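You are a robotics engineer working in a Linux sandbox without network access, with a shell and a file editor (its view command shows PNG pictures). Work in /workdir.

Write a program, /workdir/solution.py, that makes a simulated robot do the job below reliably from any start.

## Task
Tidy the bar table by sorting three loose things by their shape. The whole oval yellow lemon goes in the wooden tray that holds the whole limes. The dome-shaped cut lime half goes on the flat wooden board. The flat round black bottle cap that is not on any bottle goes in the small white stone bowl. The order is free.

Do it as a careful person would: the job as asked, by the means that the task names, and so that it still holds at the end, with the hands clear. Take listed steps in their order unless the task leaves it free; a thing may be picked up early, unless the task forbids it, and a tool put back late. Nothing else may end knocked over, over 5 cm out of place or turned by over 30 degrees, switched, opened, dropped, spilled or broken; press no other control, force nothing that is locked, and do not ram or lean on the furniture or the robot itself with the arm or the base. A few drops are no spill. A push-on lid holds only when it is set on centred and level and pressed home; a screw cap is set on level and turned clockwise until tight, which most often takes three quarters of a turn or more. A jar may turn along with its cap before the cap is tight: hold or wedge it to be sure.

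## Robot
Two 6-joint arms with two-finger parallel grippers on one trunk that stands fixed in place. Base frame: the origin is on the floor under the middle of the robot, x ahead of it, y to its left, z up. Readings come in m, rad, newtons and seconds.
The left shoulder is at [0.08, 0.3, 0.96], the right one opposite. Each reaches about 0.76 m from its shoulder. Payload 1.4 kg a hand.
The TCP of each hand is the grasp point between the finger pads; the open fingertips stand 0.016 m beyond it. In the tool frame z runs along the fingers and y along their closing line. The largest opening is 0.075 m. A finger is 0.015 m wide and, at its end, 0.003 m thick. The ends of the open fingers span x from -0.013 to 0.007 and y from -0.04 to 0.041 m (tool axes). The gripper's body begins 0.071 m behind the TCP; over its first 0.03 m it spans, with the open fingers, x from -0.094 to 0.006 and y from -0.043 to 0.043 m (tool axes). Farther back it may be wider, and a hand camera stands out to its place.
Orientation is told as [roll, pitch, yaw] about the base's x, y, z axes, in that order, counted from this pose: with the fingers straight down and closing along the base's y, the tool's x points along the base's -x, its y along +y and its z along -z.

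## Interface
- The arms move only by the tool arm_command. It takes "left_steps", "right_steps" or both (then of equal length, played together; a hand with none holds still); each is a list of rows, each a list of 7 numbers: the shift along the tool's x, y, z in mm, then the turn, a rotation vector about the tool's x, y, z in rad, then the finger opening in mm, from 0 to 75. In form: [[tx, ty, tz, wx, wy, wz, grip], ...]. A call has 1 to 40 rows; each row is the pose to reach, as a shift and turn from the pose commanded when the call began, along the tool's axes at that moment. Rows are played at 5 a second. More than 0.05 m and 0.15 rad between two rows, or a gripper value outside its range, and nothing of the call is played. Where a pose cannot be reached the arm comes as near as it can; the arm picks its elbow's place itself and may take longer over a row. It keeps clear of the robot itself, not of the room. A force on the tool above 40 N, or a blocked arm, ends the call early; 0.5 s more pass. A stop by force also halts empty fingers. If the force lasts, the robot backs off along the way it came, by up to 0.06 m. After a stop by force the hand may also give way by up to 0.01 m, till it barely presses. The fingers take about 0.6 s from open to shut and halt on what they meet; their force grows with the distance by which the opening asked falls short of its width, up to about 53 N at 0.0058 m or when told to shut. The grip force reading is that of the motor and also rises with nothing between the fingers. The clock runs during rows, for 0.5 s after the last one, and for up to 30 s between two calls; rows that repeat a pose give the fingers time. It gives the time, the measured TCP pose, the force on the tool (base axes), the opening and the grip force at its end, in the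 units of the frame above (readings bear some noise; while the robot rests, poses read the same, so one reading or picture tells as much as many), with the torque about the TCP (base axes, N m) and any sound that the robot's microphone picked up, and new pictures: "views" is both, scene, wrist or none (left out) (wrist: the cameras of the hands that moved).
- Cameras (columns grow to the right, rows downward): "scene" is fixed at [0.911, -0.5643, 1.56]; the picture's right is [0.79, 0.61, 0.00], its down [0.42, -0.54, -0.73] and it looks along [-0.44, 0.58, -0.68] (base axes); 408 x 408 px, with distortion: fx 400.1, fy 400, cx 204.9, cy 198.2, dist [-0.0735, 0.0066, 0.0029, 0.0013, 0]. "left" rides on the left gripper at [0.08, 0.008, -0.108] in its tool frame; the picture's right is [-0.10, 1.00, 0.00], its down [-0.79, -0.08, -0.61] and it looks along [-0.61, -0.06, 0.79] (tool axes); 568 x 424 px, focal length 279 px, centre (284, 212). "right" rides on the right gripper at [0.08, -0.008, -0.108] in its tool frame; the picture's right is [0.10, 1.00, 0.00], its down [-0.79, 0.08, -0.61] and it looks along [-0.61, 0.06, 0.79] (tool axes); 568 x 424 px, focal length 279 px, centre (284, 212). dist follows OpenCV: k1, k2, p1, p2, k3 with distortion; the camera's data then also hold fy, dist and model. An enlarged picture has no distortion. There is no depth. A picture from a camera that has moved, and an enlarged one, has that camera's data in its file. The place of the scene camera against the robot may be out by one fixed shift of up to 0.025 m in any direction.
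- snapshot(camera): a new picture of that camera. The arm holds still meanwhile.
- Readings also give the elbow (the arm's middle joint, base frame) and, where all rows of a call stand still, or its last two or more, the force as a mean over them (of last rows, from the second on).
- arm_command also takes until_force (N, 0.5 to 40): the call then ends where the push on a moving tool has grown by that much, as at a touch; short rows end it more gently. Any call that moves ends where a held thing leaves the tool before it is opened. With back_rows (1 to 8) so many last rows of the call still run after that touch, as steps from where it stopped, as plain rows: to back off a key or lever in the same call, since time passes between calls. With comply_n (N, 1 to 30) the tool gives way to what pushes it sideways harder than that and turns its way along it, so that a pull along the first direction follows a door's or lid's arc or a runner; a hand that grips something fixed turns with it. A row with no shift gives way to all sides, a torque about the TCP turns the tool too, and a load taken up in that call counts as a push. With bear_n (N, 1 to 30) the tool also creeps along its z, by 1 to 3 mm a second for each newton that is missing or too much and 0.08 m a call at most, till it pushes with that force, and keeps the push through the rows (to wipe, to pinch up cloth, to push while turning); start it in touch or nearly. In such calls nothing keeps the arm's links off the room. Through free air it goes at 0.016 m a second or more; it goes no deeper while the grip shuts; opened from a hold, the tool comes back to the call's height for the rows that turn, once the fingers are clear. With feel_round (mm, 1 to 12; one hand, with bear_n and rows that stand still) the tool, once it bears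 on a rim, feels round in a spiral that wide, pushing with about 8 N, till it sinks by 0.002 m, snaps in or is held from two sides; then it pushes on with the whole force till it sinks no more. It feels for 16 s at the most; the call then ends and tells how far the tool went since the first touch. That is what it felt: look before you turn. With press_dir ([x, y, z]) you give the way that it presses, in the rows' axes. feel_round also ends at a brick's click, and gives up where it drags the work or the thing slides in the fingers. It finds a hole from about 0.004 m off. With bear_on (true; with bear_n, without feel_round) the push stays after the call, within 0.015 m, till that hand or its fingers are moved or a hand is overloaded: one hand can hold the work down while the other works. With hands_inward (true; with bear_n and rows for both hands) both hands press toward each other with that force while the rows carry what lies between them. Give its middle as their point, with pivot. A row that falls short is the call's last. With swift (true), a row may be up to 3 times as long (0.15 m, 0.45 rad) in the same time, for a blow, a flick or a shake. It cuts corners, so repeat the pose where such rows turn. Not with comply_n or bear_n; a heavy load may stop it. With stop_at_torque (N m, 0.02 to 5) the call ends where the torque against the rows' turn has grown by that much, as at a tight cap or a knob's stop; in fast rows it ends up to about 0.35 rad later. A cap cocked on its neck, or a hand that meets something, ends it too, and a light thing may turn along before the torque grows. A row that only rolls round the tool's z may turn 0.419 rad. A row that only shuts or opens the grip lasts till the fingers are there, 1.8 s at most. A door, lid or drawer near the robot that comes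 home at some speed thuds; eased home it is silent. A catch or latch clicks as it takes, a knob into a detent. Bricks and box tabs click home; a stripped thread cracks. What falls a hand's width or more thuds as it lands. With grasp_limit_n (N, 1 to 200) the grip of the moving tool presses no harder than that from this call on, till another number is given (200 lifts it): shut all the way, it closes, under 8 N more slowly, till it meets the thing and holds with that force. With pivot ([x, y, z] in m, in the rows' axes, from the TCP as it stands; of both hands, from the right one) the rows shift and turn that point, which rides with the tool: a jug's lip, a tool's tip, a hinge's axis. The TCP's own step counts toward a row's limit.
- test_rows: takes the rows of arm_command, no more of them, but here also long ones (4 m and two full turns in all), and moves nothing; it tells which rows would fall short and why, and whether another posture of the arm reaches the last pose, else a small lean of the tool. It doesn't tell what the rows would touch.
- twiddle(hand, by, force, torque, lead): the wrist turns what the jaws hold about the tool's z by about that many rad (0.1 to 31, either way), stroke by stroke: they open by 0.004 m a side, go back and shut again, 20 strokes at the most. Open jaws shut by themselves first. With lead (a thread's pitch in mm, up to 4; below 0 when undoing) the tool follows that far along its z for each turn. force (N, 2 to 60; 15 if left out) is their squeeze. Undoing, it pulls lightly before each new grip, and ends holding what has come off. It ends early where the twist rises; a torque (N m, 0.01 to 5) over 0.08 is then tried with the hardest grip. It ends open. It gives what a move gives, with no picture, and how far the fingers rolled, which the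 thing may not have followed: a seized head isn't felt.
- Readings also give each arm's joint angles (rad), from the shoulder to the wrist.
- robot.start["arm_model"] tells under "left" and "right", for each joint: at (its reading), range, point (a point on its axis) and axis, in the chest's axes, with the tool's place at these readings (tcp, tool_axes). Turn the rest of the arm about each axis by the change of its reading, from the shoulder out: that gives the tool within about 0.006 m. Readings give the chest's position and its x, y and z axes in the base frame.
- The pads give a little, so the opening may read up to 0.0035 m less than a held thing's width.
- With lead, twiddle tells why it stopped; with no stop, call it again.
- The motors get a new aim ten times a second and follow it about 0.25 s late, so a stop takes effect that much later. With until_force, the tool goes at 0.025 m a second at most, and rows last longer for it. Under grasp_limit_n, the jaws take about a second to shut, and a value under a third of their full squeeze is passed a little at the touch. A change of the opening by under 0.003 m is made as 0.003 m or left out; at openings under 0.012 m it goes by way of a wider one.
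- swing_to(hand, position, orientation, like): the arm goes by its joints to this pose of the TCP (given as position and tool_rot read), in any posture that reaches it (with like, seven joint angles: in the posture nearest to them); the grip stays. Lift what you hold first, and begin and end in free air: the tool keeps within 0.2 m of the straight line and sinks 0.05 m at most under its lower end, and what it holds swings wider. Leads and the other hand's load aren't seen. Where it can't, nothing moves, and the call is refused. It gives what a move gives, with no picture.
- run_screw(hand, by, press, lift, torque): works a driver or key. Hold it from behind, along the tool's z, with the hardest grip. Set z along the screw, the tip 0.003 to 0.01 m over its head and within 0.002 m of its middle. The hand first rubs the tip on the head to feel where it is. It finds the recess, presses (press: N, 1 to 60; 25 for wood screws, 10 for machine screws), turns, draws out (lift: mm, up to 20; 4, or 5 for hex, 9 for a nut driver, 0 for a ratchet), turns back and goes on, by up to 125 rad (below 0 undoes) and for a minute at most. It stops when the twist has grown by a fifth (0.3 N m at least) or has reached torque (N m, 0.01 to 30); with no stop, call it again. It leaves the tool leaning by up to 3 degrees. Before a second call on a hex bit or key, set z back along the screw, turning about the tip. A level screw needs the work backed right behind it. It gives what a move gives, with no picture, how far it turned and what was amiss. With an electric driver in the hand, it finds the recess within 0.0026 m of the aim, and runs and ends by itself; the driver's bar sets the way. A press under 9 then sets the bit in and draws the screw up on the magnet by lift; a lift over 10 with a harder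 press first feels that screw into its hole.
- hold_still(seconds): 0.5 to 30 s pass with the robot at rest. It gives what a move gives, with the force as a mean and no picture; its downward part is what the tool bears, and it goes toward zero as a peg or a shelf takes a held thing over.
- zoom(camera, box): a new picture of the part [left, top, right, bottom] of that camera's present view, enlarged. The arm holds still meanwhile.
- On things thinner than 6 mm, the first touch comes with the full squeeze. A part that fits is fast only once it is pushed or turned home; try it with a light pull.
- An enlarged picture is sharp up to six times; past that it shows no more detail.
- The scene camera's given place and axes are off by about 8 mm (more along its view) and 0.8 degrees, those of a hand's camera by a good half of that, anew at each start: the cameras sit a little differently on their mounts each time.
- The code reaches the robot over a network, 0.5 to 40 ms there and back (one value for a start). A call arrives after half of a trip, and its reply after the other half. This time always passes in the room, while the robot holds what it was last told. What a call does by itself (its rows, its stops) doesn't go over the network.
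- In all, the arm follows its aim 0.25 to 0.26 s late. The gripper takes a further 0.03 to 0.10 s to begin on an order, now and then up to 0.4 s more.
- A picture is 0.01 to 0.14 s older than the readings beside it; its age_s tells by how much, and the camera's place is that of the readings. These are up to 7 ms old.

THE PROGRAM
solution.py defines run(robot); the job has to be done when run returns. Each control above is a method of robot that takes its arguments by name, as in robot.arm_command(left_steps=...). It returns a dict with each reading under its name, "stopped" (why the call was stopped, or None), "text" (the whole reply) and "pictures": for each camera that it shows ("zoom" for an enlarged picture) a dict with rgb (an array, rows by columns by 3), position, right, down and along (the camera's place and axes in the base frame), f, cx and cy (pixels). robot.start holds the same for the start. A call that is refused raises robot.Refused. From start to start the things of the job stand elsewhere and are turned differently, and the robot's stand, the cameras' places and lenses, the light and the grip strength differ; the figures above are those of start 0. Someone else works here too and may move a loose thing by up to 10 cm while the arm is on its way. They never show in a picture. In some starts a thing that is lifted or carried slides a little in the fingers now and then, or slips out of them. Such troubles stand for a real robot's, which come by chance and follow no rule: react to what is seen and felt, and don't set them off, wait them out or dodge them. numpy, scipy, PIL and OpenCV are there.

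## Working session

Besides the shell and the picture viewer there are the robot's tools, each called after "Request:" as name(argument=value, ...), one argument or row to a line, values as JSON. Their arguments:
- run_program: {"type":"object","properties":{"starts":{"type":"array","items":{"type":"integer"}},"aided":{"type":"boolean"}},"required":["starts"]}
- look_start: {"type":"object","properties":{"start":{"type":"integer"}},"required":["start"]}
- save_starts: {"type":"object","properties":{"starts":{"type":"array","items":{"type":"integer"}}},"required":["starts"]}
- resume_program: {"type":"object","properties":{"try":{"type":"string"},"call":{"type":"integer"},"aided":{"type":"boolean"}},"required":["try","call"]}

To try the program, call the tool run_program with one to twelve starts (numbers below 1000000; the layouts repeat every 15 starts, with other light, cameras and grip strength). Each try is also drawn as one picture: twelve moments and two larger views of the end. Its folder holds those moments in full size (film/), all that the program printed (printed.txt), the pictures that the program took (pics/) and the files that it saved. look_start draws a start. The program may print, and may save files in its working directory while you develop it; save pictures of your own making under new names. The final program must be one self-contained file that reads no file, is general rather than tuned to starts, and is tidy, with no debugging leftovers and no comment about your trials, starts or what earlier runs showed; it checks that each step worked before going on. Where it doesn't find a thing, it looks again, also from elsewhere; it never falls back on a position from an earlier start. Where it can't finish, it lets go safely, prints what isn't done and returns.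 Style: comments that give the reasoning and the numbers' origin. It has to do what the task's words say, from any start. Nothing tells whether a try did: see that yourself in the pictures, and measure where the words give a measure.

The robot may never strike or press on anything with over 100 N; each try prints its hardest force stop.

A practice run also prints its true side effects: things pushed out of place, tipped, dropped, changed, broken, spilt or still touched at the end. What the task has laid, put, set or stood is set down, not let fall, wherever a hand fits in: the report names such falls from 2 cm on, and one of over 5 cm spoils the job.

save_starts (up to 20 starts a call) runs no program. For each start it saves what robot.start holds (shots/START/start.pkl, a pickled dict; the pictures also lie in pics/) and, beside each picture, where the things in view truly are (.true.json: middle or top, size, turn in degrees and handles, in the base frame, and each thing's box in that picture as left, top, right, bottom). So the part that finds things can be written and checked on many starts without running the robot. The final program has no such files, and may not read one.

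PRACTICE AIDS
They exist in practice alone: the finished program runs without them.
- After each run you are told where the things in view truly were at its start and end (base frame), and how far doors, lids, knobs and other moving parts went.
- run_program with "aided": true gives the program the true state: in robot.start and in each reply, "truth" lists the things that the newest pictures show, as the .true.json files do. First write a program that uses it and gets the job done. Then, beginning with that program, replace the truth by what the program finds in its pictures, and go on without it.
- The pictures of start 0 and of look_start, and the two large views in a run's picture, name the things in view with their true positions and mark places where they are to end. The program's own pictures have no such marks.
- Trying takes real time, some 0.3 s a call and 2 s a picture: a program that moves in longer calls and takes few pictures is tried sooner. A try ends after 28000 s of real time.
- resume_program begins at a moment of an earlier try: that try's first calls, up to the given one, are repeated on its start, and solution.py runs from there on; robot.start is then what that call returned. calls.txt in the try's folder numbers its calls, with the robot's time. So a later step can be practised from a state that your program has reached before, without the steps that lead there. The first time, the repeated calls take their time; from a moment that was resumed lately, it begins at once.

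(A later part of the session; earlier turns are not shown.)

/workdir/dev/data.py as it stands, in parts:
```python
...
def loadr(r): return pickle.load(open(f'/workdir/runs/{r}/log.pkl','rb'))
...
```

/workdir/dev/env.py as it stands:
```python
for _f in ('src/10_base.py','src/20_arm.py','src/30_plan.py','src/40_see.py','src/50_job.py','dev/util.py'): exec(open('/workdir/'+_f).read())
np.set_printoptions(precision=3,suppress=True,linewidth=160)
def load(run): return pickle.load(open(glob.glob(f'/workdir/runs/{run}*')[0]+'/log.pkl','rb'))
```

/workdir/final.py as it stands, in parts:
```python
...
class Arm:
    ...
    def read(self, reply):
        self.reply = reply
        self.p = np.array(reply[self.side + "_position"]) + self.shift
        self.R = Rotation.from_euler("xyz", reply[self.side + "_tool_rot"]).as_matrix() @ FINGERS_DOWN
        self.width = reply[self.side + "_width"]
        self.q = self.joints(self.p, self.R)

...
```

```bash
cd /workdir; cat runs/019_start31/out.txt | cut -c1-220; cat runs/019_start31/printed.txt; python dev/r6.py '019*'
```

```text
 11 survey lift 0.011 changed 0.000 [bowl[658  54 924]@1.00 tray[ 635 -126  917]@0.47 board[627 316 911]@0.60 lemon[444 -38 928]@0.95 half[430 184 913]@0.95 cap[529  60 907]@0.84 lime[ 566 -160  929]@0.91 lime[ 636 -164 
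 11 plan_grasp right lemon 0.02 [441 -37 932] tilt 12
 11 plan_release right 0.08 [ 702 -153  942] thing [ 706 -151  941] tilt 54 gap 0
 11 plan_grasp right lemon 0.02 [441 -37 932] tilt 12
 14 sight lemon[455 -43 925]@0.92 off [11 -5 -3] up [0. 0.] p [ 426  -41 1018] shift [0 0 0]
 15 confirm lemon[444 -38 928]@0.91 off [-11   5   3]
 15 plan_grasp right lemon 0.03 [446 -41 933] tilt 8
 18 sight lemon[444 -40 935]@0.98 off [ 0 -2  7] up [0. 0.] p [439 -39 990] shift [-11   5   3]
 19 confirm lemon[444 -38 928]@0.84 off [ 0  2 -7]
 22 sight lemon[446 -40 928]@0.87 off [ 2 -3  0] up [0. 0.] p [441 -41 959] shift [-11   7  -4]
 25 sight lemon[444 -38 928]@0.82 off [ 0 -1  0] up [0. 0.] p [446 -39 935] shift [-12   9  -4]
 28 sight lemon[444 -38 928]@0.83 off [0 0 0] up [0. 0.] p [445 -39 936] shift [-13  10  -4]
 29 set_grip right p [445 -39 934] w 0.0535 F [3. 2. 3.]
 30 pick lemon[-2  0  5]@0.00 w 0.0535
 32 locate tray[ 635 -126  917]@0.47
 32 track False tray[ 635 -126  917]@0.47
 32 plan_release right 0.10 [ 700 -149  944] thing [ 705 -146  942] tilt 56 gap 1
 36 locate tray[ 637 -125  917]@0.37
 36 track False tray[ 635 -126  917]@0.47
 39 set_grip right p [ 702 -149  950] w 0.0691 F [-8. -1. -1.]
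 43 set_grip right p [ 129 -499  994] w 0.075 F [-0.  1.  1.]
 47 survey lift 0.011 changed 0.000 [bowl[658  54 924]@0.98 tray[ 637 -126  917]@0.49 board[627 316 911]@0.59 half[430 184 913]@0.95 lemon[ 723 -134  934]@0.94 cap[529  60 907]@0.84 lime[ 566 -161  929]@0.90 lime[ 636 -1
 47 plan_grasp left half 0.00 [427 185 922] tilt 26
 47 plan_release left 0.06 [602 355 945] thing [607 355 936] tilt 32 gap 1
 47 plan_grasp left half 0.00 [427 185 922] tilt 26
 50 sight half[456 242 917]@0.94 off [26 58  4] up [-0.  1.] p [404 193 975] shift [-11   5   3]
 51 confirm half[457 243 913]@1.03 off [ 1  1 -4]
 51 plan_grasp left half 0.00 [453 244 922] tilt 26
 54 sight half[459 246 914]@1.01 off [2 3 1] up [-0.  1.] p [425 249 977] shift [-10   6  -1]
 55 confirm half[457 243 913]@1.03 off [-2 -3 -1]
 58 sight half[457 243 912]@1.00 off [ 0  0 -1] up [-1.  1.] p [441 244 947] shift [-12   3  -2]
 61 sight half[457 243 912]@0.94 off [ 0  0 -1] up [-1.  1.] p [454 245 924] shift [-12   3  -1]
 62 set_grip left p [453 245 920] w 0.0535 F [2. 0. 3.]
 63 pick half[-1  0  9]@0.00 w 0.0532
 66 locate board[623 312 903]@0.56
 66 track False board[627 316 911]@0.59
 66 plan_release left 0.08 [602 350 943] thing [607 350 937] tilt 32 gap 2
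 73 locate None
 73 track False board[627 316 911]@0.59
 76 set_grip left p [603 348 942] w 0.0693 F [-5. -2. -0.]
 80 set_grip left p [131 513 996] w 0.075 F [ 1.  0. -0.]
 84 survey lift 0.011 changed 0.000 [bowl[658  54 924]@0.99 tray[ 637 -126  917]@0.49 board[627 316 911]@0.55 half[609 345 935]@1.02 lemon[ 723 -134  934]@0.95 cap[529  60 907]@0.84 lime[ 566 -161  929]@0.90 lime[ 636 -1
 84 plan_grasp left cap 0.02 [522  63 919] tilt 40
 84 plan_release left 0.16 [663  47 938] thing [672  42 928] tilt 55 gap 7
 84 plan_grasp left cap 0.02 [522  63 919] tilt 40
 87 sight cap[530  52 908]@1.01 off [ 2 -8  1] up [-0.  1.] p [487  82 965] shift [-12   3  -1]
 88 confirm cap[528  58 907]@0.82 off [-2  6 -1]
 91 sight cap[525  60 908]@0.99 off [-3  2  1] up [1. 1.] p [505  68 938] shift [-15   9  -2]
 94 sight cap[529  60 907]@0.94 off [1 2 0] up [-0.  1.] p [520  63 921] shift [-12   7  -3]
 97 sight cap[527  58 907]@0.97 off [0 0 0] up [0. 1.] p [521  61 923] shift [-13   5  -3]
100 sight cap[528  57 907]@0.94 off [ 0 -1  0] up [-1.  1.] p [521  60 921] shift [-13   5  -3]
101 set_grip left p [520  62 918] w 0.0374 F [-0.  0.  0.]
102 pick cap[ 0  0 14]@0.00 w 0.0374
104 locate bowl[658  54 925]@0.97
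104 track False bowl[658  54 924]@0.99
104 plan_release left 0.15 [667  50 935] thing [677  45 926] tilt 54 gap 5
111 locate bowl[657  53 924]@0.67
111 track False bowl[658  54 924]@0.99
114 set_grip left p [666  48 933] w 0.0532 F [-6.  3. -1.]
118 set_grip left p [129 514 992] w 0.075 F [-1. -0. -1.]
122 survey lift 0.011 changed 0.061 [bowl[658  54 924]@1.02 tray[ 637 -126  917]@0.49 board[627 316 911]@0.56 cap[658  54 917]@0.00 half[609 345 935]@1.02 lemon[ 723 -134  934]@0.94 lime[ 566 -161  929]@0.90 lime[ 636 -1
All three things are sorted.
start31   lemon r cost 0.10 true-believed grasp [-1 -2  0]     release [ 1 -3 -1]     servo [ 0 -1  3]     drop 11  roll 20  tilt 55 F [-3. -0.  0.]
start31   half  l cost 0.08 true-believed grasp [ 0 -1  0]     release [ 1 -3  0]     servo [ 0 -1  0]     drop 2   roll 1   tilt 6 F [-0.  0.  0.]
start31   cap   l cost 0.15 true-believed grasp [0 1 0]        release [ 0 -1 -2]     servo [ 0  0 -1]     drop 4   roll 1   tilt 12 F [-7.  3. -1.]
lemon mean [ 1. -3. -1.  0. -1.  3.  1. -4.  3.] sd [0. 0. 0. 0. 0. 0. 0. 0. 0.]
half mean [ 1. -3. -0. -0. -1.  0.  1. -5.  0.] sd [0. 0. 0. 0. 0. 0. 0. 0. 0.]
cap mean [ 0. -1. -2. -0. -0. -1. -0. -2. -3.] sd [0. 0. 0. 0. 0. 0. 0. 0. 0.]
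```

View /workdir/runs/019_start31/film.png

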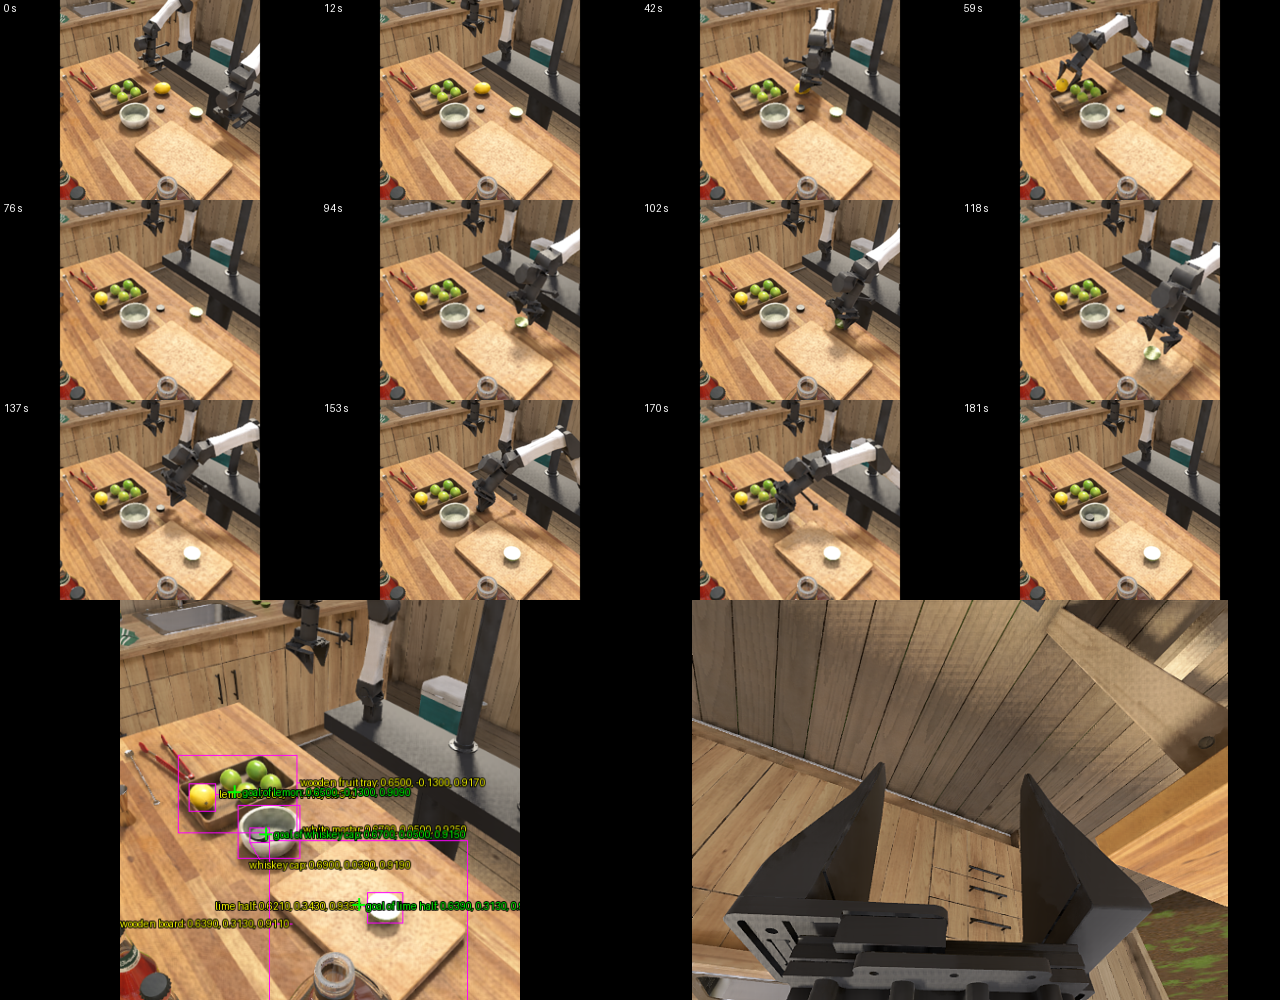

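```bash
cd /workdir; for r in 015_start37 015_start44; do echo == $r; python - <<EOF
exec(open('/workdir/dev/data.py').read())
L=loadr('$r')
last=None
for i,(n,tag,kw,d) in enumerate(L):
    for t in d.get('truth') or []:
        if t['name']=='lime half':
            c=np.round(np.array(t['centre'])*1000).astype(int)
            if last is None or abs(c-last).max()>1:
                print(i,n,tag[:30],d.get('t'),c,t.get('tilt'),d.get('left_position'),d.get('left_width'))
            last=c
EOF
done
```

```text
== 015_start37
0 start  0.0 [494 139 913] 0 [0.3987, 0.2996, 0.8856] 0.0751
58 arm_command plan_release left half[ 3  0 1 99.6 [636 224 964] 12 [0.6343, 0.2248, 0.9782] 0.0541
60 arm_command plan_release left half[ 3  0 1 102.6 [643 224 940] 10 [0.6408, 0.2245, 0.9538] 0.0541
62 arm_command plan_release left half[ 3  0 1 104.9 [641 224 936] 8 [0.6392, 0.2246, 0.9502] 0.0541
63 arm_command set_grip left 106.3 [643 224 935] 0 [0.6354, 0.2249, 0.9453] 0.07
72 arm_command plan_grasp left cap[594  19 90 129.3 [613 181 935] 0 [0.5508, 0.0268, 0.9663] 0.0751
== 015_start44
0 start  0.0 [455  93 913] 0 [0.305, 0.2988, 0.8887] 0.075
65 arm_command plan_release left half[ 2  0 1 120.7 [589 326 964] 5 [0.5899, 0.3272, 0.9672] 0.0532
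67 arm_command plan_release left half[ 2  0 1 123.4 [594 326 942] 3 [0.5943, 0.3274, 0.9456] 0.0532
69 arm_command plan_release left half[ 2  0 1 125.6 [589 326 936] 2 [0.5897, 0.3266, 0.9398] 0.0532
79 arm_command plan_grasp left cap[521  65 90 148.1 [544 284 935] 0 [0.5048, 0.0844, 0.9588] 0.075
```

Request:
run_program(
  starts=[45,46,47,48,49,50,51,52,53,54,55,56],
  aided=true,
)

```text
start 45: the program ran to its end; ended at 182 s after 116 calls; force stops 0; side effects: none; picture: runs/020_start45/film.png
truly, at the start (base frame, m): lemon middle [0.508, -0.197, 0.928], turned 44.0 degrees; wooden fruit tray middle [0.7, -0.18, 0.917], turned 0.0 degrees; lime half middle [0.505, -0.003, 0.913], turned 86.0 degrees; wooden board middle [0.672, 0.275, 0.911], turned 101.0 degrees; whiskey cap middle [0.59, 0.005, 0.907], turned -70.0 degrees; white mortar middle [0.72, 0.0, 0.925], turned -90.0 degrees; lime middle [0.629, -0.213, 0.929], turned -82.0 degrees; lime middle [0.631, -0.138, 0.929], turned -92.0 degrees; lime middle [0.699, -0.215, 0.929], turned -82.0 degrees; lime middle [0.701, -0.14, 0.929], turned -92.0 degrees; tongs middle [0.795, -0.415, 0.915], turned -86.0 degrees
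truly, at the end (base frame, m): lemon middle [0.773, -0.176, 0.934], turned 57.0 degrees; wooden fruit tray middle [0.7, -0.18, 0.917], turned 0.0 degrees; lime half middle [0.637, 0.324, 0.935], turned 128.0 degrees; wooden board middle [0.672, 0.275, 0.911], turned 101.0 degrees; whiskey cap middle [0.715, 0.002, 0.919], turned -78.0 degrees; white mortar middle [0.72, 0.0, 0.925], turned -90.0 degrees

start 46: the program ran to its end; ended at 179 s after 121 calls; force stops 0; side effects: none; picture: runs/020_start46/film.png
truly, at the start (base frame, m): lemon middle [0.457, -0.045, 0.928], turned 139.0 degrees; wooden fruit tray middle [0.65, -0.13, 0.917], turned 0.0 degrees; lime half middle [0.441, 0.18, 0.913], turned 30.0 degrees; wooden board middle [0.639, 0.313, 0.911], turned 96.0 degrees; whiskey cap middle [0.54, 0.055, 0.907], turned -70.0 degrees; white mortar middle [0.67, 0.05, 0.925], turned -90.0 degrees; lime middle [0.579, -0.163, 0.929], turned -82.0 degrees; lime middle [0.581, -0.088, 0.929], turned -92.0 degrees; lime middle [0.649, -0.165, 0.929], turned -82.0 degrees; lime middle [0.651, -0.09, 0.929], turned -92.0 degrees; tongs middle [0.745, -0.365, 0.915], turned -86.0 degrees
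truly, at the end (base frame, m): lemon middle [0.735, -0.138, 0.934], turned 75.0 degrees; wooden fruit tray middle [0.65, -0.13, 0.917], turned 0.0 degrees; lime half middle [0.62, 0.347, 0.935], turned 55.0 degrees; wooden board middle [0.639, 0.313, 0.911], turned 96.0 degrees; whiskey cap middle [0.684, 0.038, 0.919], turned -74.0 degrees; white mortar middle [0.67, 0.05, 0.925], turned -90.0 degrees

start 47: the program ran to its end; ended at 199 s after 126 calls; force stops 0; side effects: none; picture: runs/020_start47/film.png
truly, at the start (base frame, m): lemon middle [0.496, -0.067, 0.928], turned 3.0 degrees; wooden fruit tray middle [0.574, -0.225, 0.917], turned -165.0 degrees; lime half middle [0.494, 0.131, 0.913], turned -44.0 degrees; wooden board middle [0.71, 0.2, 0.911], turned 0.0 degrees; whiskey cap middle [0.59, 0.005, 0.907], turned -70.0 degrees; white mortar middle [0.735, 0.011, 0.925], turned -164.0 degrees; lime middle [0.583, -0.264, 0.929], turned 103.0 degrees; lime middle [0.566, -0.191, 0.929], turned 113.0 degrees; lime middle [0.651, -0.248, 0.929], turned 103.0 degrees; lime middle [0.634, -0.175, 0.929], turned 113.0 degrees
truly, at the end (base frame, m): lemon middle [0.506, -0.242, 0.934], turned 2.0 degrees; wooden fruit tray middle [0.574, -0.225, 0.917], turned -165.0 degrees; lime half middle [0.642, 0.208, 0.935], turned -31.0 degrees; wooden board middle [0.71, 0.2, 0.911], turned 0.0 degrees; whiskey cap middle [0.72, -0.004, 0.919], turned -106.0 degrees; white mortar middle [0.735, 0.01, 0.925], turned -165.0 degrees

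start 48: the program ran to its end; ended at 182 s after 115 calls; force stops 0; side effects: none; picture: runs/020_start48/film.png
truly, at the start (base frame, m): lemon middle [0.464, -0.132, 0.928], turned 123.0 degrees; wooden fruit tray middle [0.65, -0.13, 0.917], turned 0.0 degrees; lime half middle [0.456, 0.045, 0.913], turned 130.0 degrees; wooden board middle [0.557, 0.357, 0.911], turned -99.0 degrees; whiskey cap middle [0.54, 0.055, 0.907], turned -70.0 degrees; white mortar middle [0.692, 0.04, 0.925], turned 100.0 degrees; lime middle [0.579, -0.163, 0.929], turned -82.0 degrees; lime middle [0.581, -0.088, 0.929], turned -92.0 degrees; lime middle [0.649, -0.165, 0.929], turned -82.0 degrees; lime middle [0.651, -0.09, 0.929], turned -92.0 degrees; tongs middle [0.745, -0.365, 0.915], turned -86.0 degrees
truly, at the end (base frame, m): lemon middle [0.715, -0.114, 0.934], turned 81.0 degrees; wooden fruit tray middle [0.65, -0.13, 0.917], turned 0.0 degrees; lime half middle [0.545, 0.309, 0.935], turned 171.0 degrees; wooden board middle [0.557, 0.357, 0.911], turned -99.0 degrees; whiskey cap middle [0.715, 0.028, 0.919], turned -70.0 degrees; white mortar middle [0.692, 0.04, 0.925], turned 99.0 degrees

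start 49: the program ran to its end; ended at 174 s after 111 calls; force stops 0; side effects: none; picture: runs/020_start49/film.png
truly, at the start (base frame, m): lemon middle [0.512, -0.165, 0.928], turned 66.0 degrees; wooden fruit tray middle [0.7, -0.18, 0.917], turned 0.0 degrees; lime half middle [0.495, 0.114, 0.913], turned -156.0 degrees; wooden board middle [0.71, 0.2, 0.911], turned 0.0 degrees; whiskey cap middle [0.59, 0.005, 0.907], turned -70.0 degrees; white mortar middle [0.746, 0.003, 0.925], turned 180.0 degrees; lime middle [0.629, -0.213, 0.929], turned -82.0 degrees; lime middle [0.631, -0.138, 0.929], turned -92.0 degrees; lime middle [0.699, -0.215, 0.929], turned -82.0 degrees; lime middle [0.701, -0.14, 0.929], turned -92.0 degrees; tongs middle [0.795, -0.415, 0.915], turned -86.0 degrees
truly, at the end (base frame, m): lemon middle [0.778, -0.177, 0.934], turned 50.0 degrees; wooden fruit tray middle [0.7, -0.18, 0.917], turned 0.0 degrees; lime half middle [0.644, 0.211, 0.935], turned -141.0 degrees; wooden board middle [0.71, 0.2, 0.911], turned 0.0 degrees; whiskey cap middle [0.736, -0.001, 0.919], turned -51.0 degrees; white mortar middle [0.746, 0.003, 0.925], turned 180.0 degrees

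start 50: the program ran to its end; ended at 179 s after 112 calls; force stops 0; side effects: none; picture: runs/020_start50/film.png
truly, at the start (base frame, m): lemon middle [0.463, -0.055, 0.928], turned 99.0 degrees; wooden fruit tray middle [0.556, -0.291, 0.917], turned -9.0 degrees; lime half middle [0.455, 0.092, 0.913], turned 111.0 degrees; wooden board middle [0.654, 0.228, 0.911], turned 95.0 degrees; whiskey cap middle [0.54, -0.045, 0.907], turned -70.0 degrees; white mortar middle [0.702, -0.033, 0.925], turned -174.0 degrees; lime middle [0.481, -0.312, 0.929], turned -91.0 degrees; lime middle [0.495, -0.239, 0.929], turned -101.0 degrees; lime middle [0.55, -0.325, 0.929], turned -91.0 degrees; lime middle [0.563, -0.252, 0.929], turned -101.0 degrees
truly, at the end (base frame, m): lemon middle [0.622, -0.303, 0.934], turned -15.0 degrees; wooden fruit tray middle [0.556, -0.291, 0.917], turned -9.0 degrees; lime half middle [0.637, 0.293, 0.935], turned 140.0 degrees; wooden board middle [0.654, 0.228, 0.911], turned 95.0 degrees; whiskey cap middle [0.711, -0.027, 0.919], turned -77.0 degrees; white mortar middle [0.701, -0.033, 0.925], turned -175.0 degrees; lime middle [0.481, -0.312, 0.929], turned -91.0 degrees

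start 51: the program ran to its end; ended at 169 s after 122 calls; force stops 0; side effects: none; picture: runs/020_start51/film.png
truly, at the start (base frame, m): lemon middle [0.469, -0.042, 0.928], turned -124.0 degrees; wooden fruit tray middle [0.65, -0.13, 0.917], turned 0.0 degrees; lime half middle [0.446, 0.127, 0.913], turned 89.0 degrees; wooden board middle [0.567, 0.313, 0.911], turned 168.0 degrees; whiskey cap middle [0.54, 0.055, 0.907], turned -70.0 degrees; white mortar middle [0.743, 0.065, 0.925], turned -54.0 degrees; lime middle [0.579, -0.163, 0.929], turned -82.0 degrees; lime middle [0.581, -0.088, 0.929], turned -92.0 degrees; lime middle [0.649, -0.165, 0.929], turned -82.0 degrees; lime middle [0.651, -0.09, 0.929], turned -92.0 degrees; tongs middle [0.745, -0.365, 0.915], turned -86.0 degrees
truly, at the end (base frame, m): lemon middle [0.732, -0.134, 0.934], turned -128.0 degrees; wooden fruit tray middle [0.65, -0.13, 0.917], turned 0.0 degrees; lime half middle [0.519, 0.326, 0.935], turned 117.0 degrees; wooden board middle [0.567, 0.313, 0.911], turned 168.0 degrees; whiskey cap middle [0.739, 0.065, 0.919], turned -61.0 degrees; white mortar middle [0.743, 0.065, 0.925], turned -54.0 degrees

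start 52: the program ran to its end; ended at 177 s after 132 calls; force stops 0; side effects: none; picture: runs/020_start52/film.png
truly, at the start (base frame, m): lemon middle [0.492, -0.077, 0.928], turned 38.0 degrees; wooden fruit tray middle [0.608, -0.264, 0.917], turned -17.0 degrees; lime half middle [0.494, 0.139, 0.913], turned -127.0 degrees; wooden board middle [0.704, 0.215, 0.911], turned 3.0 degrees; whiskey cap middle [0.59, 0.005, 0.907], turned -70.0 degrees; white mortar middle [0.696, 0.017, 0.925], turned -174.0 degrees; lime middle [0.53, -0.275, 0.929], turned -99.0 degrees; lime middle [0.555, -0.204, 0.929], turned -109.0 degrees; lime middle [0.597, -0.297, 0.929], turned -99.0 degrees; lime middle [0.621, -0.226, 0.929], turned -109.0 degrees
truly, at the end (base frame, m): lemon middle [0.672, -0.31, 0.934], turned 44.0 degrees; wooden fruit tray middle [0.608, -0.264, 0.917], turned -17.0 degrees; lime half middle [0.645, 0.222, 0.935], turned -110.0 degrees; wooden board middle [0.704, 0.215, 0.911], turned 3.0 degrees; whiskey cap middle [0.714, 0.008, 0.919], turned -63.0 degrees; white mortar middle [0.696, 0.017, 0.925], turned -174.0 degrees

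start 53: the program ran to its end; ended at 176 s after 110 calls; force stops 0; side effects: none; picture: runs/020_start53/film.png
truly, at the start (base frame, m): lemon middle [0.442, -0.227, 0.928], turned -36.0 degrees; wooden fruit tray middle [0.65, -0.23, 0.917], turned 0.0 degrees; lime half middle [0.461, -0.083, 0.913], turned 173.0 degrees; wooden board middle [0.594, 0.237, 0.911], turned -177.0 degrees; whiskey cap middle [0.54, -0.045, 0.907], turned -70.0 degrees; white mortar middle [0.714, -0.045, 0.925], turned -110.0 degrees; lime middle [0.579, -0.263, 0.929], turned -82.0 degrees; lime middle [0.581, -0.188, 0.929], turned -92.0 degrees; lime middle [0.649, -0.265, 0.929], turned -82.0 degrees; lime middle [0.651, -0.19, 0.929], turned -92.0 degrees
truly, at the end (base frame, m): lemon middle [0.73, -0.248, 0.934], turned 52.0 degrees; wooden fruit tray middle [0.65, -0.23, 0.917], turned 0.0 degrees; lime half middle [0.533, 0.217, 0.935], turned -156.0 degrees; wooden board middle [0.594, 0.237, 0.911], turned -177.0 degrees; whiskey cap middle [0.715, -0.039, 0.919], turned -76.0 degrees; white mortar middle [0.714, -0.045, 0.925], turned -110.0 degrees

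start 54: the program ran to its end; ended at 261 s after 144 calls; force stops 0; side effects: none; picture: runs/020_start54/film.png
truly, at the start (base frame, m): lemon middle [0.493, -0.021, 0.928], turned 157.0 degrees; wooden fruit tray middle [0.7, -0.18, 0.917], turned 0.0 degrees; lime half middle [0.498, 0.09, 0.913], turned 11.0 degrees; wooden board middle [0.717, 0.26, 0.911], turned -180.0 degrees; whiskey cap middle [0.59, 0.005, 0.907], turned -70.0 degrees; white mortar middle [0.755, -0.002, 0.925], turned -179.0 degrees; lime middle [0.629, -0.213, 0.929], turned -82.0 degrees; lime middle [0.631, -0.138, 0.929], turned -92.0 degrees; lime middle [0.699, -0.215, 0.929], turned -82.0 degrees; lime middle [0.701, -0.14, 0.929], turned -92.0 degrees; tongs middle [0.795, -0.415, 0.915], turned -86.0 degrees
truly, at the end (base frame, m): lemon middle [0.777, -0.199, 0.935], turned -144.0 degrees; wooden fruit tray middle [0.7, -0.18, 0.917], turned 0.0 degrees; lime half middle [0.684, 0.27, 0.935], turned 37.0 degrees; wooden board middle [0.717, 0.26, 0.911], turned -180.0 degrees; whiskey cap middle [0.59, 0.005, 0.907], turned -70.0 degrees; white mortar middle [0.755, -0.002, 0.925], turned -179.0 degrees

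start 55: the program ran to its end; ended at 298 s after 185 calls; force stops 0; side effects: none; picture: runs/020_start55/film.png
truly, at the start (base frame, m): lemon middle [0.414, -0.262, 0.928], turned -131.0 degrees; wooden fruit tray middle [0.642, -0.261, 0.917], turned 1.0 degrees; lime half middle [0.383, -0.1, 0.913], turned -42.0 degrees; wooden board middle [0.537, 0.17, 0.911], turned 9.0 degrees; whiskey cap middle [0.49, -0.095, 0.907], turned -70.0 degrees; white mortar middle [0.629, -0.068, 0.925], turned -158.0 degrees; lime middle [0.571, -0.294, 0.929], turned -81.0 degrees; lime middle [0.573, -0.219, 0.929], turned -91.0 degrees; lime middle [0.641, -0.296, 0.929], turned -81.0 degrees; lime middle [0.643, -0.221, 0.929], turned -91.0 degrees; tongs middle [0.695, -0.515, 0.915], turned -86.0 degrees
truly, at the end (base frame, m): lemon middle [0.723, -0.276, 0.934], turned -142.0 degrees; wooden fruit tray middle [0.642, -0.261, 0.917], turned 1.0 degrees; lime half middle [0.507, 0.17, 0.935], turned -10.0 degrees; wooden board middle [0.537, 0.17, 0.911], turned 9.0 degrees; whiskey cap middle [0.49, -0.095, 0.907], turned -70.0 degrees; white mortar middle [0.629, -0.068, 0.925], turned -158.0 degrees

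start 56: the program ran to its end; ended at 182 s after 133 calls; force stops 0; side effects: none; picture: runs/020_start56/film.png
truly, at the start (base frame, m): lemon middle [0.454, -0.179, 0.928], turned 103.0 degrees; wooden fruit tray middle [0.65, -0.18, 0.917], turned 0.0 degrees; lime half middle [0.431, 0.044, 0.913], turned -102.0 degrees; wooden board middle [0.625, 0.284, 0.911], turned 2.0 degrees; whiskey cap middle [0.54, 0.005, 0.907], turned -70.0 degrees; white mortar middle [0.698, 0.001, 0.925], turned 84.0 degrees; lime middle [0.579, -0.213, 0.929], turned -82.0 degrees; lime middle [0.581, -0.138, 0.929], turned -92.0 degrees; lime middle [0.649, -0.215, 0.929], turned -82.0 degrees; lime middle [0.651, -0.14, 0.929], turned -92.0 degrees
truly, at the end (base frame, m): lemon middle [0.732, -0.193, 0.934], turned 63.0 degrees; wooden fruit tray middle [0.65, -0.18, 0.917], turned 0.0 degrees; lime half middle [0.576, 0.281, 0.935], turned -70.0 degrees; wooden board middle [0.625, 0.284, 0.911], turned 2.0 degrees; whiskey cap middle [0.705, 0.0, 0.919], turned -61.0 degrees; white mortar middle [0.698, 0.001, 0.925], turned 84.0 degrees
```

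```bash
cd /workdir; for s in 54 55; do echo == $s; cut -c1-260 runs/020_start$s/out.txt | awk 'f||/half/&&/pick/{f=1;print}'; done; python dev/r6.py '020*'
```

```text
== 54
 68 pick half[ 0  0 11]@0.00 w 0.054
 73 locate board[750 265 902]@0.40
 73 track True board[744 256 911]@0.40
 73 plan_release left 0.26 [671 273 945] thing [678 272 936] tilt 41 gap 1
 80 locate board[715 259 908]@0.50
 80 track False board[744 256 911]@0.40
 83 set_grip left p [670 272 947] w 0.0703 F [-3. -0. -1.]
 87 set_grip left p [136 508 991] w 0.0749 F [ 1.  1. -1.]
 91 survey lift 0.022 changed 0.000 [bowl[748  -6 924]@0.93 tray[ 692 -182  917]@0.51 board[713 255 911]@0.71 lemon[ 768 -202  934]@0.96 half[681 267 935]@0.91 cap[584   3 907]@0.79 lime[ 621 -214  929]@0.93 lime[ 693 -144  929]@0.93 lime[ 624 -141  929]@0.92 
 91 plan_grasp right cap 0.02 [577  -1 919] tilt 40
 91 plan_release right 0.50 [714 -18 958] thing [725 -13 952] tilt 67 gap 27
 91 plan_grasp right cap 0.02 [577  -1 919] tilt 40
 94 sight cap[656 106 948]@0.78 off [ 71 104  41] up [9. 1.] p [545 -20 967] shift [-8  1  1]
 95 confirm None off 
 95 plan_grasp right cap 4.97 [649 100 916] tilt 59
cap: no grasp where it lies now
101 survey lift 0.022 changed 0.000 [bowl[748  -5 924]@0.94 tray[ 692 -182  917]@0.51 board[713 256 911]@0.65 lemon[ 768 -202  934]@0.97 half[681 267 935]@0.91 cap[584   3 907]@0.79 lime[ 694 -144  929]@0.93 lime[ 621 -214  929]@0.92 lime[ 624 -141  929]@0.91 
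101 plan_grasp right cap 0.02 [577  -2 919] tilt 42
101 plan_release right 0.64 [706 -16 967] thing [718 -13 960] tilt 70 gap 35
101 plan_grasp right cap 0.02 [577  -2 919] tilt 42
104 sight cap[746 -32 911]@0.61 off [162 -34   4] up [ 6. -5.] p [543 -21 964] shift [ -8   1 -40]
105 confirm None off 
105 plan_grasp right cap 7.06 [737 -33 926] tilt 59
cap: no grasp where it lies now
111 survey lift 0.022 changed 0.000 [bowl[748  -5 924]@0.93 tray[ 692 -182  917]@0.51 board[713 255 911]@0.70 lemon[ 768 -202  934]@0.97 half[681 267 935]@0.91 cap[585   3 907]@0.79 lime[ 621 -214  929]@0.93 lime[ 693 -144  929]@0.93 lime[ 624 -141  929]@0.91 
111 plan_grasp right cap 0.02 [577  -2 919] tilt 42
111 plan_release right 0.62 [714 -17 968] thing [726 -13 962] tilt 71 gap 36
111 plan_grasp right cap 0.02 [577  -2 919] tilt 42
114 sight cap[715  27 920]@0.67 off [131  24  13] up [ 7. 11.] p [543 -20 966] shift [ -8   1 -34]
115 confirm None off 
115 plan_grasp right cap 6.15 [707  22 926] tilt 59
cap: no grasp where it lies now
121 survey lift 0.022 changed 0.000 [bowl[748  -5 924]@0.93 tray[ 692 -182  917]@0.51 board[713 255 911]@0.71 lemon[ 768 -202  934]@0.97 half[681 267 935]@0.91 cap[584   3 907]@0.79 lime[ 693 -144  929]@0.93 lime[ 621 -214  929]@0.92 lime[ 624 -141  929]@0.92 
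121 plan_grasp right cap 0.02 [577  -2 919] tilt 42
121 plan_release right 0.64 [710 -17 968] thing [722 -11 961] tilt 70 gap 36
121 plan_grasp right cap 0.02 [577  -2 919] tilt 42
124 sight cap[758 -30 911]@0.64 off [174 -33   4] up [ 6. -4.] p [543 -22 965] shift [ -8   1 -37]
125 confirm None off 
125 plan_grasp right cap 8.74 [749 -32 925] tilt 61
cap: no grasp where it lies now
131 survey lift 0.022 changed 0.000 [bowl[748  -5 924]@0.93 tray[ 692 -182  917]@0.51 board[713 255 911]@0.73 lemon[ 768 -202  934]@0.97 half[681 267 935]@0.91 cap[584   3 907]@0.79 lime[ 693 -144  929]@0.93 lime[ 621 -214  929]@0.92 lime[ 624 -141  929]@0.91 
131 plan_grasp right cap 0.02 [577  -1 919] tilt 41
131 plan_release right 0.57 [708 -17 961] thing [720 -12 955] tilt 69 gap 30
131 plan_grasp right cap 0.02 [577  -1 919] tilt 41
134 sight cap[585   9 873]@0.90 off [  1   6 -34] up [-2.  0.] p [544 -21 966] shift [ -8   1 -31]
135 confirm None off 
135 plan_grasp right cap 0.02 [577  -2 919] tilt 41
138 sight cap[631  96 949]@0.71 off [46 93 42] up [7. 1.] p [541 -22 959] shift [-9 -5  3]
139 confirm None off 
139 plan_grasp right cap 2.42 [624  89 916] tilt 59
cap: no grasp where it lies now
145 survey lift 0.022 changed 0.000 [bowl[748  -5 924]@0.93 tray[ 692 -182  917]@0.51 board[713 255 911]@0.73 lemon[ 768 -202  934]@0.97 half[681 267 935]@0.91 cap[584   3 907]@0.79 lime[ 693 -144  929]@0.93 lime[ 621 -214  929]@0.92 lime[ 624 -141  929]@0.92 
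Not done: cap
== 55
 61 pick half[-1  0  8]@0.00 w 0.053
 63 locate board[517 163 902]@0.86
 63 track False board[518 155 911]@1.09
 63 plan_release left 0.05 [493 165 944] thing [497 163 936] tilt 20 gap 1
 67 locate board[517 163 902]@0.76
 67 track False board[518 155 911]@1.09
 70 set_grip left p [496 164 943] w 0.0691 F [ 1. -0.  1.]
 74 set_grip left p [128 507 988] w 0.0749 F [0. 1. 0.]
 78 survey lift 0.013 changed 0.000 [bowl[613 -81 924]@0.97 tray[ 635 -271  917]@0.49 board[518 155 911]@1.04 lemon[ 707 -287  934]@0.99 half[488 156 935]@0.96 cap[ 475 -108  907]@0.82 lime[ 559 -306  929]@0.98 lime[ 560 -233  929]@0.97 lime[ 629 -308  929]@0.
 78 plan_grasp right cap 0.02 [ 468 -111  919] tilt 40
 78 plan_release right 0.05 [619 -78 930] thing [627 -74 919] tilt 44 gap 1
 78 plan_grasp right cap 0.02 [ 468 -111  919] tilt 40
 81 sight cap[ 480 -110  901]@0.94 off [ 5 -2 -6] up [2. 2.] p [ 434 -125  965] shift [-12 -12   2]
 82 confirm cap[ 476 -108  907]@0.83 off [-5  2  6]
 85 sight cap[ 474 -110  910]@0.91 off [-2 -2  3] up [2. 3.] p [ 452 -120  938] shift [-16 -10   8]
 88 sight cap[ 476 -121  941]@0.75 off [  0 -13  34] up [0. 1.] p [ 466 -112  918] shift [-14  -8   5]
 91 sight cap[492 -97 917]@0.69 off [16 12 10] up [3. 5.] p [ 467 -107  909] shift [-15   5 -29]
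 94 sight cap[501 -98 908]@0.70 off [25 11  1] up [4. 5.] p [ 462 -114  911] shift [-30  -6 -39]
 97 sight cap[ 517 -119  904]@0.72 off [ 41 -11  -3] up [5. 2.] p [ 459 -115  918] shift [-55 -17 -40]
 98 set_grip right p [ 420 -104  922] w 0.0 F [-2. -0. -0.]
100 set_grip right p [ 420 -104  922] w 0.0749 F [-3. -1.  0.]
cap: the fingers did not get it
107 survey lift 0.013 changed 0.000 [bowl[613 -81 924]@0.97 tray[ 635 -271  917]@0.49 board[518 155 911]@1.02 lemon[ 707 -286  934]@0.99 half[488 156 935]@0.96 cap[ 475 -108  907]@0.82 lime[ 560 -233  929]@0.96 lime[ 560 -306  929]@0.96 lime[ 629 -233  929]@0.
107 plan_grasp right cap 0.02 [ 468 -111  919] tilt 42
107 plan_release right 0.27 [612 -84 945] thing [623 -80 937] tilt 62 gap 13
107 plan_grasp right cap 0.02 [ 468 -111  919] tilt 42
110 sight cap[ 442 -117  938]@0.69 off [-33  -9  31] up [7. 4.] p [ 429 -126  962] shift [-96  -6 -36]
111 confirm None off 
111 plan_grasp right cap 0.02 [ 435 -120  919] tilt 41
114 sight cap[ 401 -130  932]@0.62 off [-41 -13  25] up [7. 8.] p [ 397 -134  964] shift [-96  -6 -68]
115 confirm None off 
115 plan_grasp right cap 0.02 [ 394 -134  919] tilt 40
118 sight cap[ 365 -176  931]@0.63 off [-36 -46  24] up [ 2. -6.] p [ 363 -155  966] shift [-96  -6 -93]
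119 confirm None off 
119 plan_grasp right cap 0.02 [ 358 -180  919] tilt 40
122 sight cap[ 319 -201  928]@0.67 off [-46 -25  21] up [0. 0.] p [ 323 -197  965] shift [ -96   -6 -116]
123 confirm None off 
123 plan_grasp right cap 0.02 [ 312 -203  919] tilt 39
126 sight cap[ 283 -201  924]@0.67 off [-36   0  17] up [0. 0.] p [ 277 -215  966] shift [ -96   -6 -137]
127 confirm None off 
127 plan_grasp right cap 0.02 [ 276 -204  919] tilt 41
130 sight cap[ 256 -209  912]@0.67 off [-27  -8   5] up [-3.  1.] p [ 241 -219  963] shift [ -96   -6 -154]
131 confirm None off 
cap: it keeps changing its place
137 survey lift 0.013 changed 0.000 [bowl[613 -81 924]@0.98 tray[ 635 -271  917]@0.51 board[518 155 911]@1.03 lemon[ 707 -287  934]@0.99 half[488 156 935]@0.96 cap[ 476 -108  907]@0.83 lime[ 559 -306  929]@0.97 lime[ 560 -233  929]@0.96 lime[ 629 -308  929]@0.
137 plan_grasp right cap 0.02 [ 468 -112  918] tilt 44
137 plan_release right 0.53 [575 -90 960] thing [587 -85 953] tilt 68 gap 29
137 plan_grasp right cap 0.02 [ 468 -112  918] tilt 44
140 sight None off  up  p [ 433 -130  963] shift [ -96   -6 -159]
cap: the hand's camera doesn't see it
146 survey lift 0.013 changed 0.000 [bowl[613 -81 924]@0.97 tray[ 635 -271  917]@0.50 board[518 155 911]@1.04 lemon[ 707 -287  934]@0.99 half[488 156 935]@0.97 cap[ 475 -108  907]@0.67 lime[ 559 -306  929]@0.97 lime[ 560 -233  929]@0.96 lime[ 629 -308  929]@0.
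146 plan_grasp right cap 0.02 [ 467 -111  918] tilt 44
146 plan_release right 0.53 [576 -95 960] thing [588 -92 953] tilt 68 gap 28
146 plan_grasp right cap 0.02 [ 467 -111  918] tilt 44
149 sight cap[515  41 871]@0.60 off [ 39 149 -36] up [11.  5.] p [ 429 -126  962] shift [ -96   -6 -159]
150 confirm None off 
150 plan_grasp right cap 2.39 [506  37 917] tilt 56
cap: no grasp where it lies now
156 survey lift 0.013 changed 0.000 [bowl[613 -81 924]@0.98 tray[ 635 -271  917]@0.49 board[518 155 911]@1.05 lemon[ 707 -286  934]@0.99 half[488 156 935]@0.96 cap[ 475 -108  907]@0.67 lime[ 560 -233  929]@0.98 lime[ 559 -306  929]@0.96 lime[ 629 -234  929]@0.
156 plan_grasp right cap 0.02 [ 468 -112  919] tilt 40
156 plan_release right 0.43 [588 -84 955] thing [600 -80 948] tilt 66 gap 23
156 plan_grasp right cap 0.02 [ 468 -112  919] tilt 40
159 sight cap[ 394 -153  928]@0.77 off [-81 -45  21] up [-0. -2.] p [ 435 -127  968] shift [ -96   -6 -123]
160 confirm None off 
160 plan_grasp right cap 0.02 [ 386 -156  919] tilt 41
163 sight cap[ 335 -181  917]@0.69 off [-59 -27  10] up [-1. -1.] p [ 349 -173  962] shift [ -96   -6 -144]
164 confirm None off 
164 plan_grasp right cap 0.02 [ 328 -184  919] tilt 39
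167 sight cap[ 328 -190  903]@0.59 off [-7 -9 -4] up [8. 6.] p [ 293 -203  965] shift [ -96   -6 -154]
168 confirm None off 
168 plan_grasp right cap 0.02 [ 328 -184  919] tilt 41
171 sight cap[ 304 -205  914]@0.68 off [-31 -25   7] up [1. 0.] p [ 294 -203  964] shift [ -89    3 -150]
172 confirm None off 
172 plan_grasp right cap 0.02 [ 297 -208  919] tilt 42
175 sight cap[ 265 -205  915]@0.67 off [-40   0   8] up [2. 1.] p [ 259 -219  965] shift [ -89    3 -158]
176 confirm None off 
176 plan_grasp right cap 0.02 [ 257 -208  919] tilt 39
179 sight cap[ 249 -212  913]@0.69 off [-16  -7   6] up [-2.  3.] p [ 224 -225  965] shift [ -89    3 -166]
180 confirm None off 
cap: it keeps changing its place
186 survey lift 0.013 changed 0.000 [bowl[613 -81 924]@0.98 tray[ 628 -271  917]@0.57 board[518 155 911]@1.03 lemon[ 707 -287  934]@0.99 half[488 156 935]@0.97 cap[ 475 -108  907]@0.67 lime[ 559 -306  929]@0.96 lime[ 560 -233  929]@0.96 lime[ 629 -308  929]@0.
Not done: cap
start45   lemon r cost 0.17 true-believed grasp [-4 -2  0]     release [-4  0 -4]     servo [ 1 -1  1]     drop 8   roll 24  tilt 49 F [ 1.  0. -0.]
start45   half  l cost 0.16 true-believed grasp [-4 -1  0]     release [ -9 -12  -2]  servo [2 0 2]        drop 1   roll 1   tilt 7 F [10.  1.  5.]
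start45   cap   r cost 0.41 true-believed grasp [ 0  2 -1]     release [ 0  2 -2]     servo [-2 -1 -5]     drop 21  roll 7   tilt 25 F [-3. -1. -1.]
start46   lemon r cost 0.10 true-believed grasp [0 1 0]        release [ 0 -1  0]     servo [-1  0 -3]     drop 6   roll 22  tilt 53 F [-6. -0. -1.]
start46   half  l cost 0.06 true-believed grasp [-2 -2  0]     release [ 0 -5  0]     servo [ 1 -3  0]     drop 1   roll 1   tilt 6 F [-6. -1. -1.]
start46   cap   l cost 0.11 true-believed grasp [-2 -1  0]     release [-2 -3 -2]     servo [-3  0  0]     drop 4   roll 0   tilt 13 F [-8.  3. -1.]
start47   lemon r cost 0.01 true-believed grasp [-5  1  0]     release [-4  0  1]     servo [-2 -1  0]     drop 1   roll 1   tilt 3 F [-2.  0. -1.]
start47   half  l cost 0.17 true-believed grasp [-2 -2  0]     release [-5 -7 -4]     servo [ 1 -1  4]     drop 1   roll 2   tilt 9 F [ 2. -1.  4.]
start47   cap   r cost 0.43 true-believed grasp [ 0 -1 -1]     release [-3 -4  2]     servo [-1 -1 -4]     drop 27  roll 9   tilt 24 F [3. 1. 2.]
start48   lemon r cost 0.23 true-believed grasp [-2 -4  0]     release [-2 -2 -2]     servo [-3 -1 -6]     drop 13  roll 25  tilt 55 F [3. 1. 0.]
start48   half  l cost 0.06 true-believed grasp [-1 -1  0]     release [ 0 -4  1]     servo [-4  0 -2]     drop 2   roll 1   tilt 2 F [-8.  0. -2.]
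start48   cap   l cost 0.19 true-believed grasp [ 1 -1 -1]     release [ 0 -3 -2]     servo [ 1 -1  3]     drop 11  roll 4   tilt 20 F [-7.  2.  0.]
start49   lemon r cost 0.13 true-believed grasp [-3 -4  0]     release [-8 -3  4]     servo [1 1 2]        drop 14  roll 30  tilt 49 F [-9. -1. -2.]
start49   half  l cost 0.16 true-believed grasp [-1 -2  0]     release [-3 -5 -2]     servo [1 0 2]        drop 1   roll 2   tilt 6 F [-4.  0. -1.]
start49   cap   l cost 0.50 true-believed grasp [-1  0 -1]     release [-1 -4 -3]     servo [0 0 5]        drop 37  roll 13  tilt 28 F [ 6. -3.  1.]
start50   lemon r cost 0.03 true-believed grasp [ 2 -1  0]     release [-3 -1  0]     servo [0 1 1]        drop 3   roll 13  tilt 22 F [-8. -0. -2.]
start50   half  l cost 0.07 true-believed grasp [ 0 -1  0]     release [0 2 1]        servo [ 2 -1  3]     drop 5   roll 2   tilt 9 F [1. 0. 1.]
start50   cap   r cost 0.27 true-believed grasp [-1 -2 -1]     release [-1  0 -1]     servo [-1 -1 -2]     drop 16  roll 4   tilt 21 F [-3. -1.  0.]
start51   lemon r cost 0.10 true-believed grasp [4 8 0]        release [-2  4  4]     servo [-1  1  2]     drop 12  roll 19  tilt 47 F [ 1. -1. -1.]
start51   half  l cost 0.03 true-believed grasp [2 2 0]        release [2 6 1]        servo [1 0 2]        drop 4   roll 1   tilt 3 F [-0. -0.  1.]
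start51   cap   l cost 0.36 true-believed grasp [3 4 0]        release [-2  7  2]     servo [-1 -2 -3]     drop 24  roll 9   tilt 25 F [-6.  2. -1.]
start52   lemon r cost 0.04 true-believed grasp [-12  -4   0]  release [-14  -4   1]  servo [ 0 -1  3]     drop 7   roll 16  tilt 24 F [0. 0. 2.]
start52   half  l cost 0.13 true-believed grasp [ 3 -3  0]     release [ 1 -7 -2]     servo [4 0 2]        drop 1   roll 2   tilt 9 F [10. -1.  4.]
start52   cap   l cost 0.29 true-believed grasp [ 0  0 -1]     release [ 0 -3 -2]     servo [-2  3  2]     drop 18  roll 5   tilt 21 F [-4.  2.  0.]
start53   lemon r cost 0.08 true-believed grasp [-4  1  0]     release [-7  0  0]     servo [0 0 3]        drop 10  roll 24  tilt 53 F [-6. -0. -2.]
start53   half  l cost 0.05 true-believed grasp [ 1 -5  0]     release [ 1 -7  3]     servo [2 0 1]        drop 6   roll 1   tilt 1 F [-6.  1. -2.]
start53   cap   r cost 0.30 true-believed grasp [-1 -2  0]     release [-2 -5 -1]     servo [-1  0 -2]     drop 18  roll 5   tilt 23 F [ 0.  1. -1.]
start54   lemon r cost 0.27 true-believed grasp [-2 -2  0]     release [-4  0  0]     servo [0 1 1]        drop 20  roll 17  tilt 56 F [-2.  0.  0.]
start54   half  l cost 0.26 true-believed grasp [ 0 -4  0]     release [-3 -6  1]     servo [ 0 -1  0]     drop 2   roll 4   tilt 15 F [-5.  0. -2.]
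start55   lemon r cost 0.22 true-believed grasp [-2  5  0]     release [-8  1  9]     servo [-2  0 -3]     drop 25  roll 28  tilt 52 F [-3.  0. -1.]
start55   half  l cost 0.05 true-believed grasp [-5  0  0]     release [-10  -8   5]  servo [ 2 -1  2]     drop 8   roll 1   tilt 4 F [-2.  1.  0.]
start56   lemon r cost 0.09 true-believed grasp [-3 -1  0]     release [-6 -1 -3]     servo [1 0 2]        drop 6   roll 21  tilt 47 F [-4. -2. -2.]
start56   half  l cost 0.04 true-believed grasp [-1  1  0]     release [2 4 0]        servo [-2 -1 -1]     drop 0   roll 0   tilt 1 F [-8.  0. -1.]
start56   cap   l cost 0.31 true-believed grasp [1 0 0]        release [0 3 0]        servo [ 1 -1  3]     drop 25  roll 8   tilt 22 F [1. 0. 1.]
lemon mean [-5. -1.  1. -0. -0.  0. -5. -1.  1.] sd [4. 2. 3. 1. 1. 3. 3. 2. 4.]
half mean [-2. -4.  0.  1. -1.  1. -1. -5.  1.] sd [4. 5. 2. 2. 1. 2. 4. 5. 2.]
cap mean [-1. -1. -1. -1. -0. -0. -2. -1. -1.] sd [1. 4. 2. 1. 1. 3. 2. 3. 3.]
```

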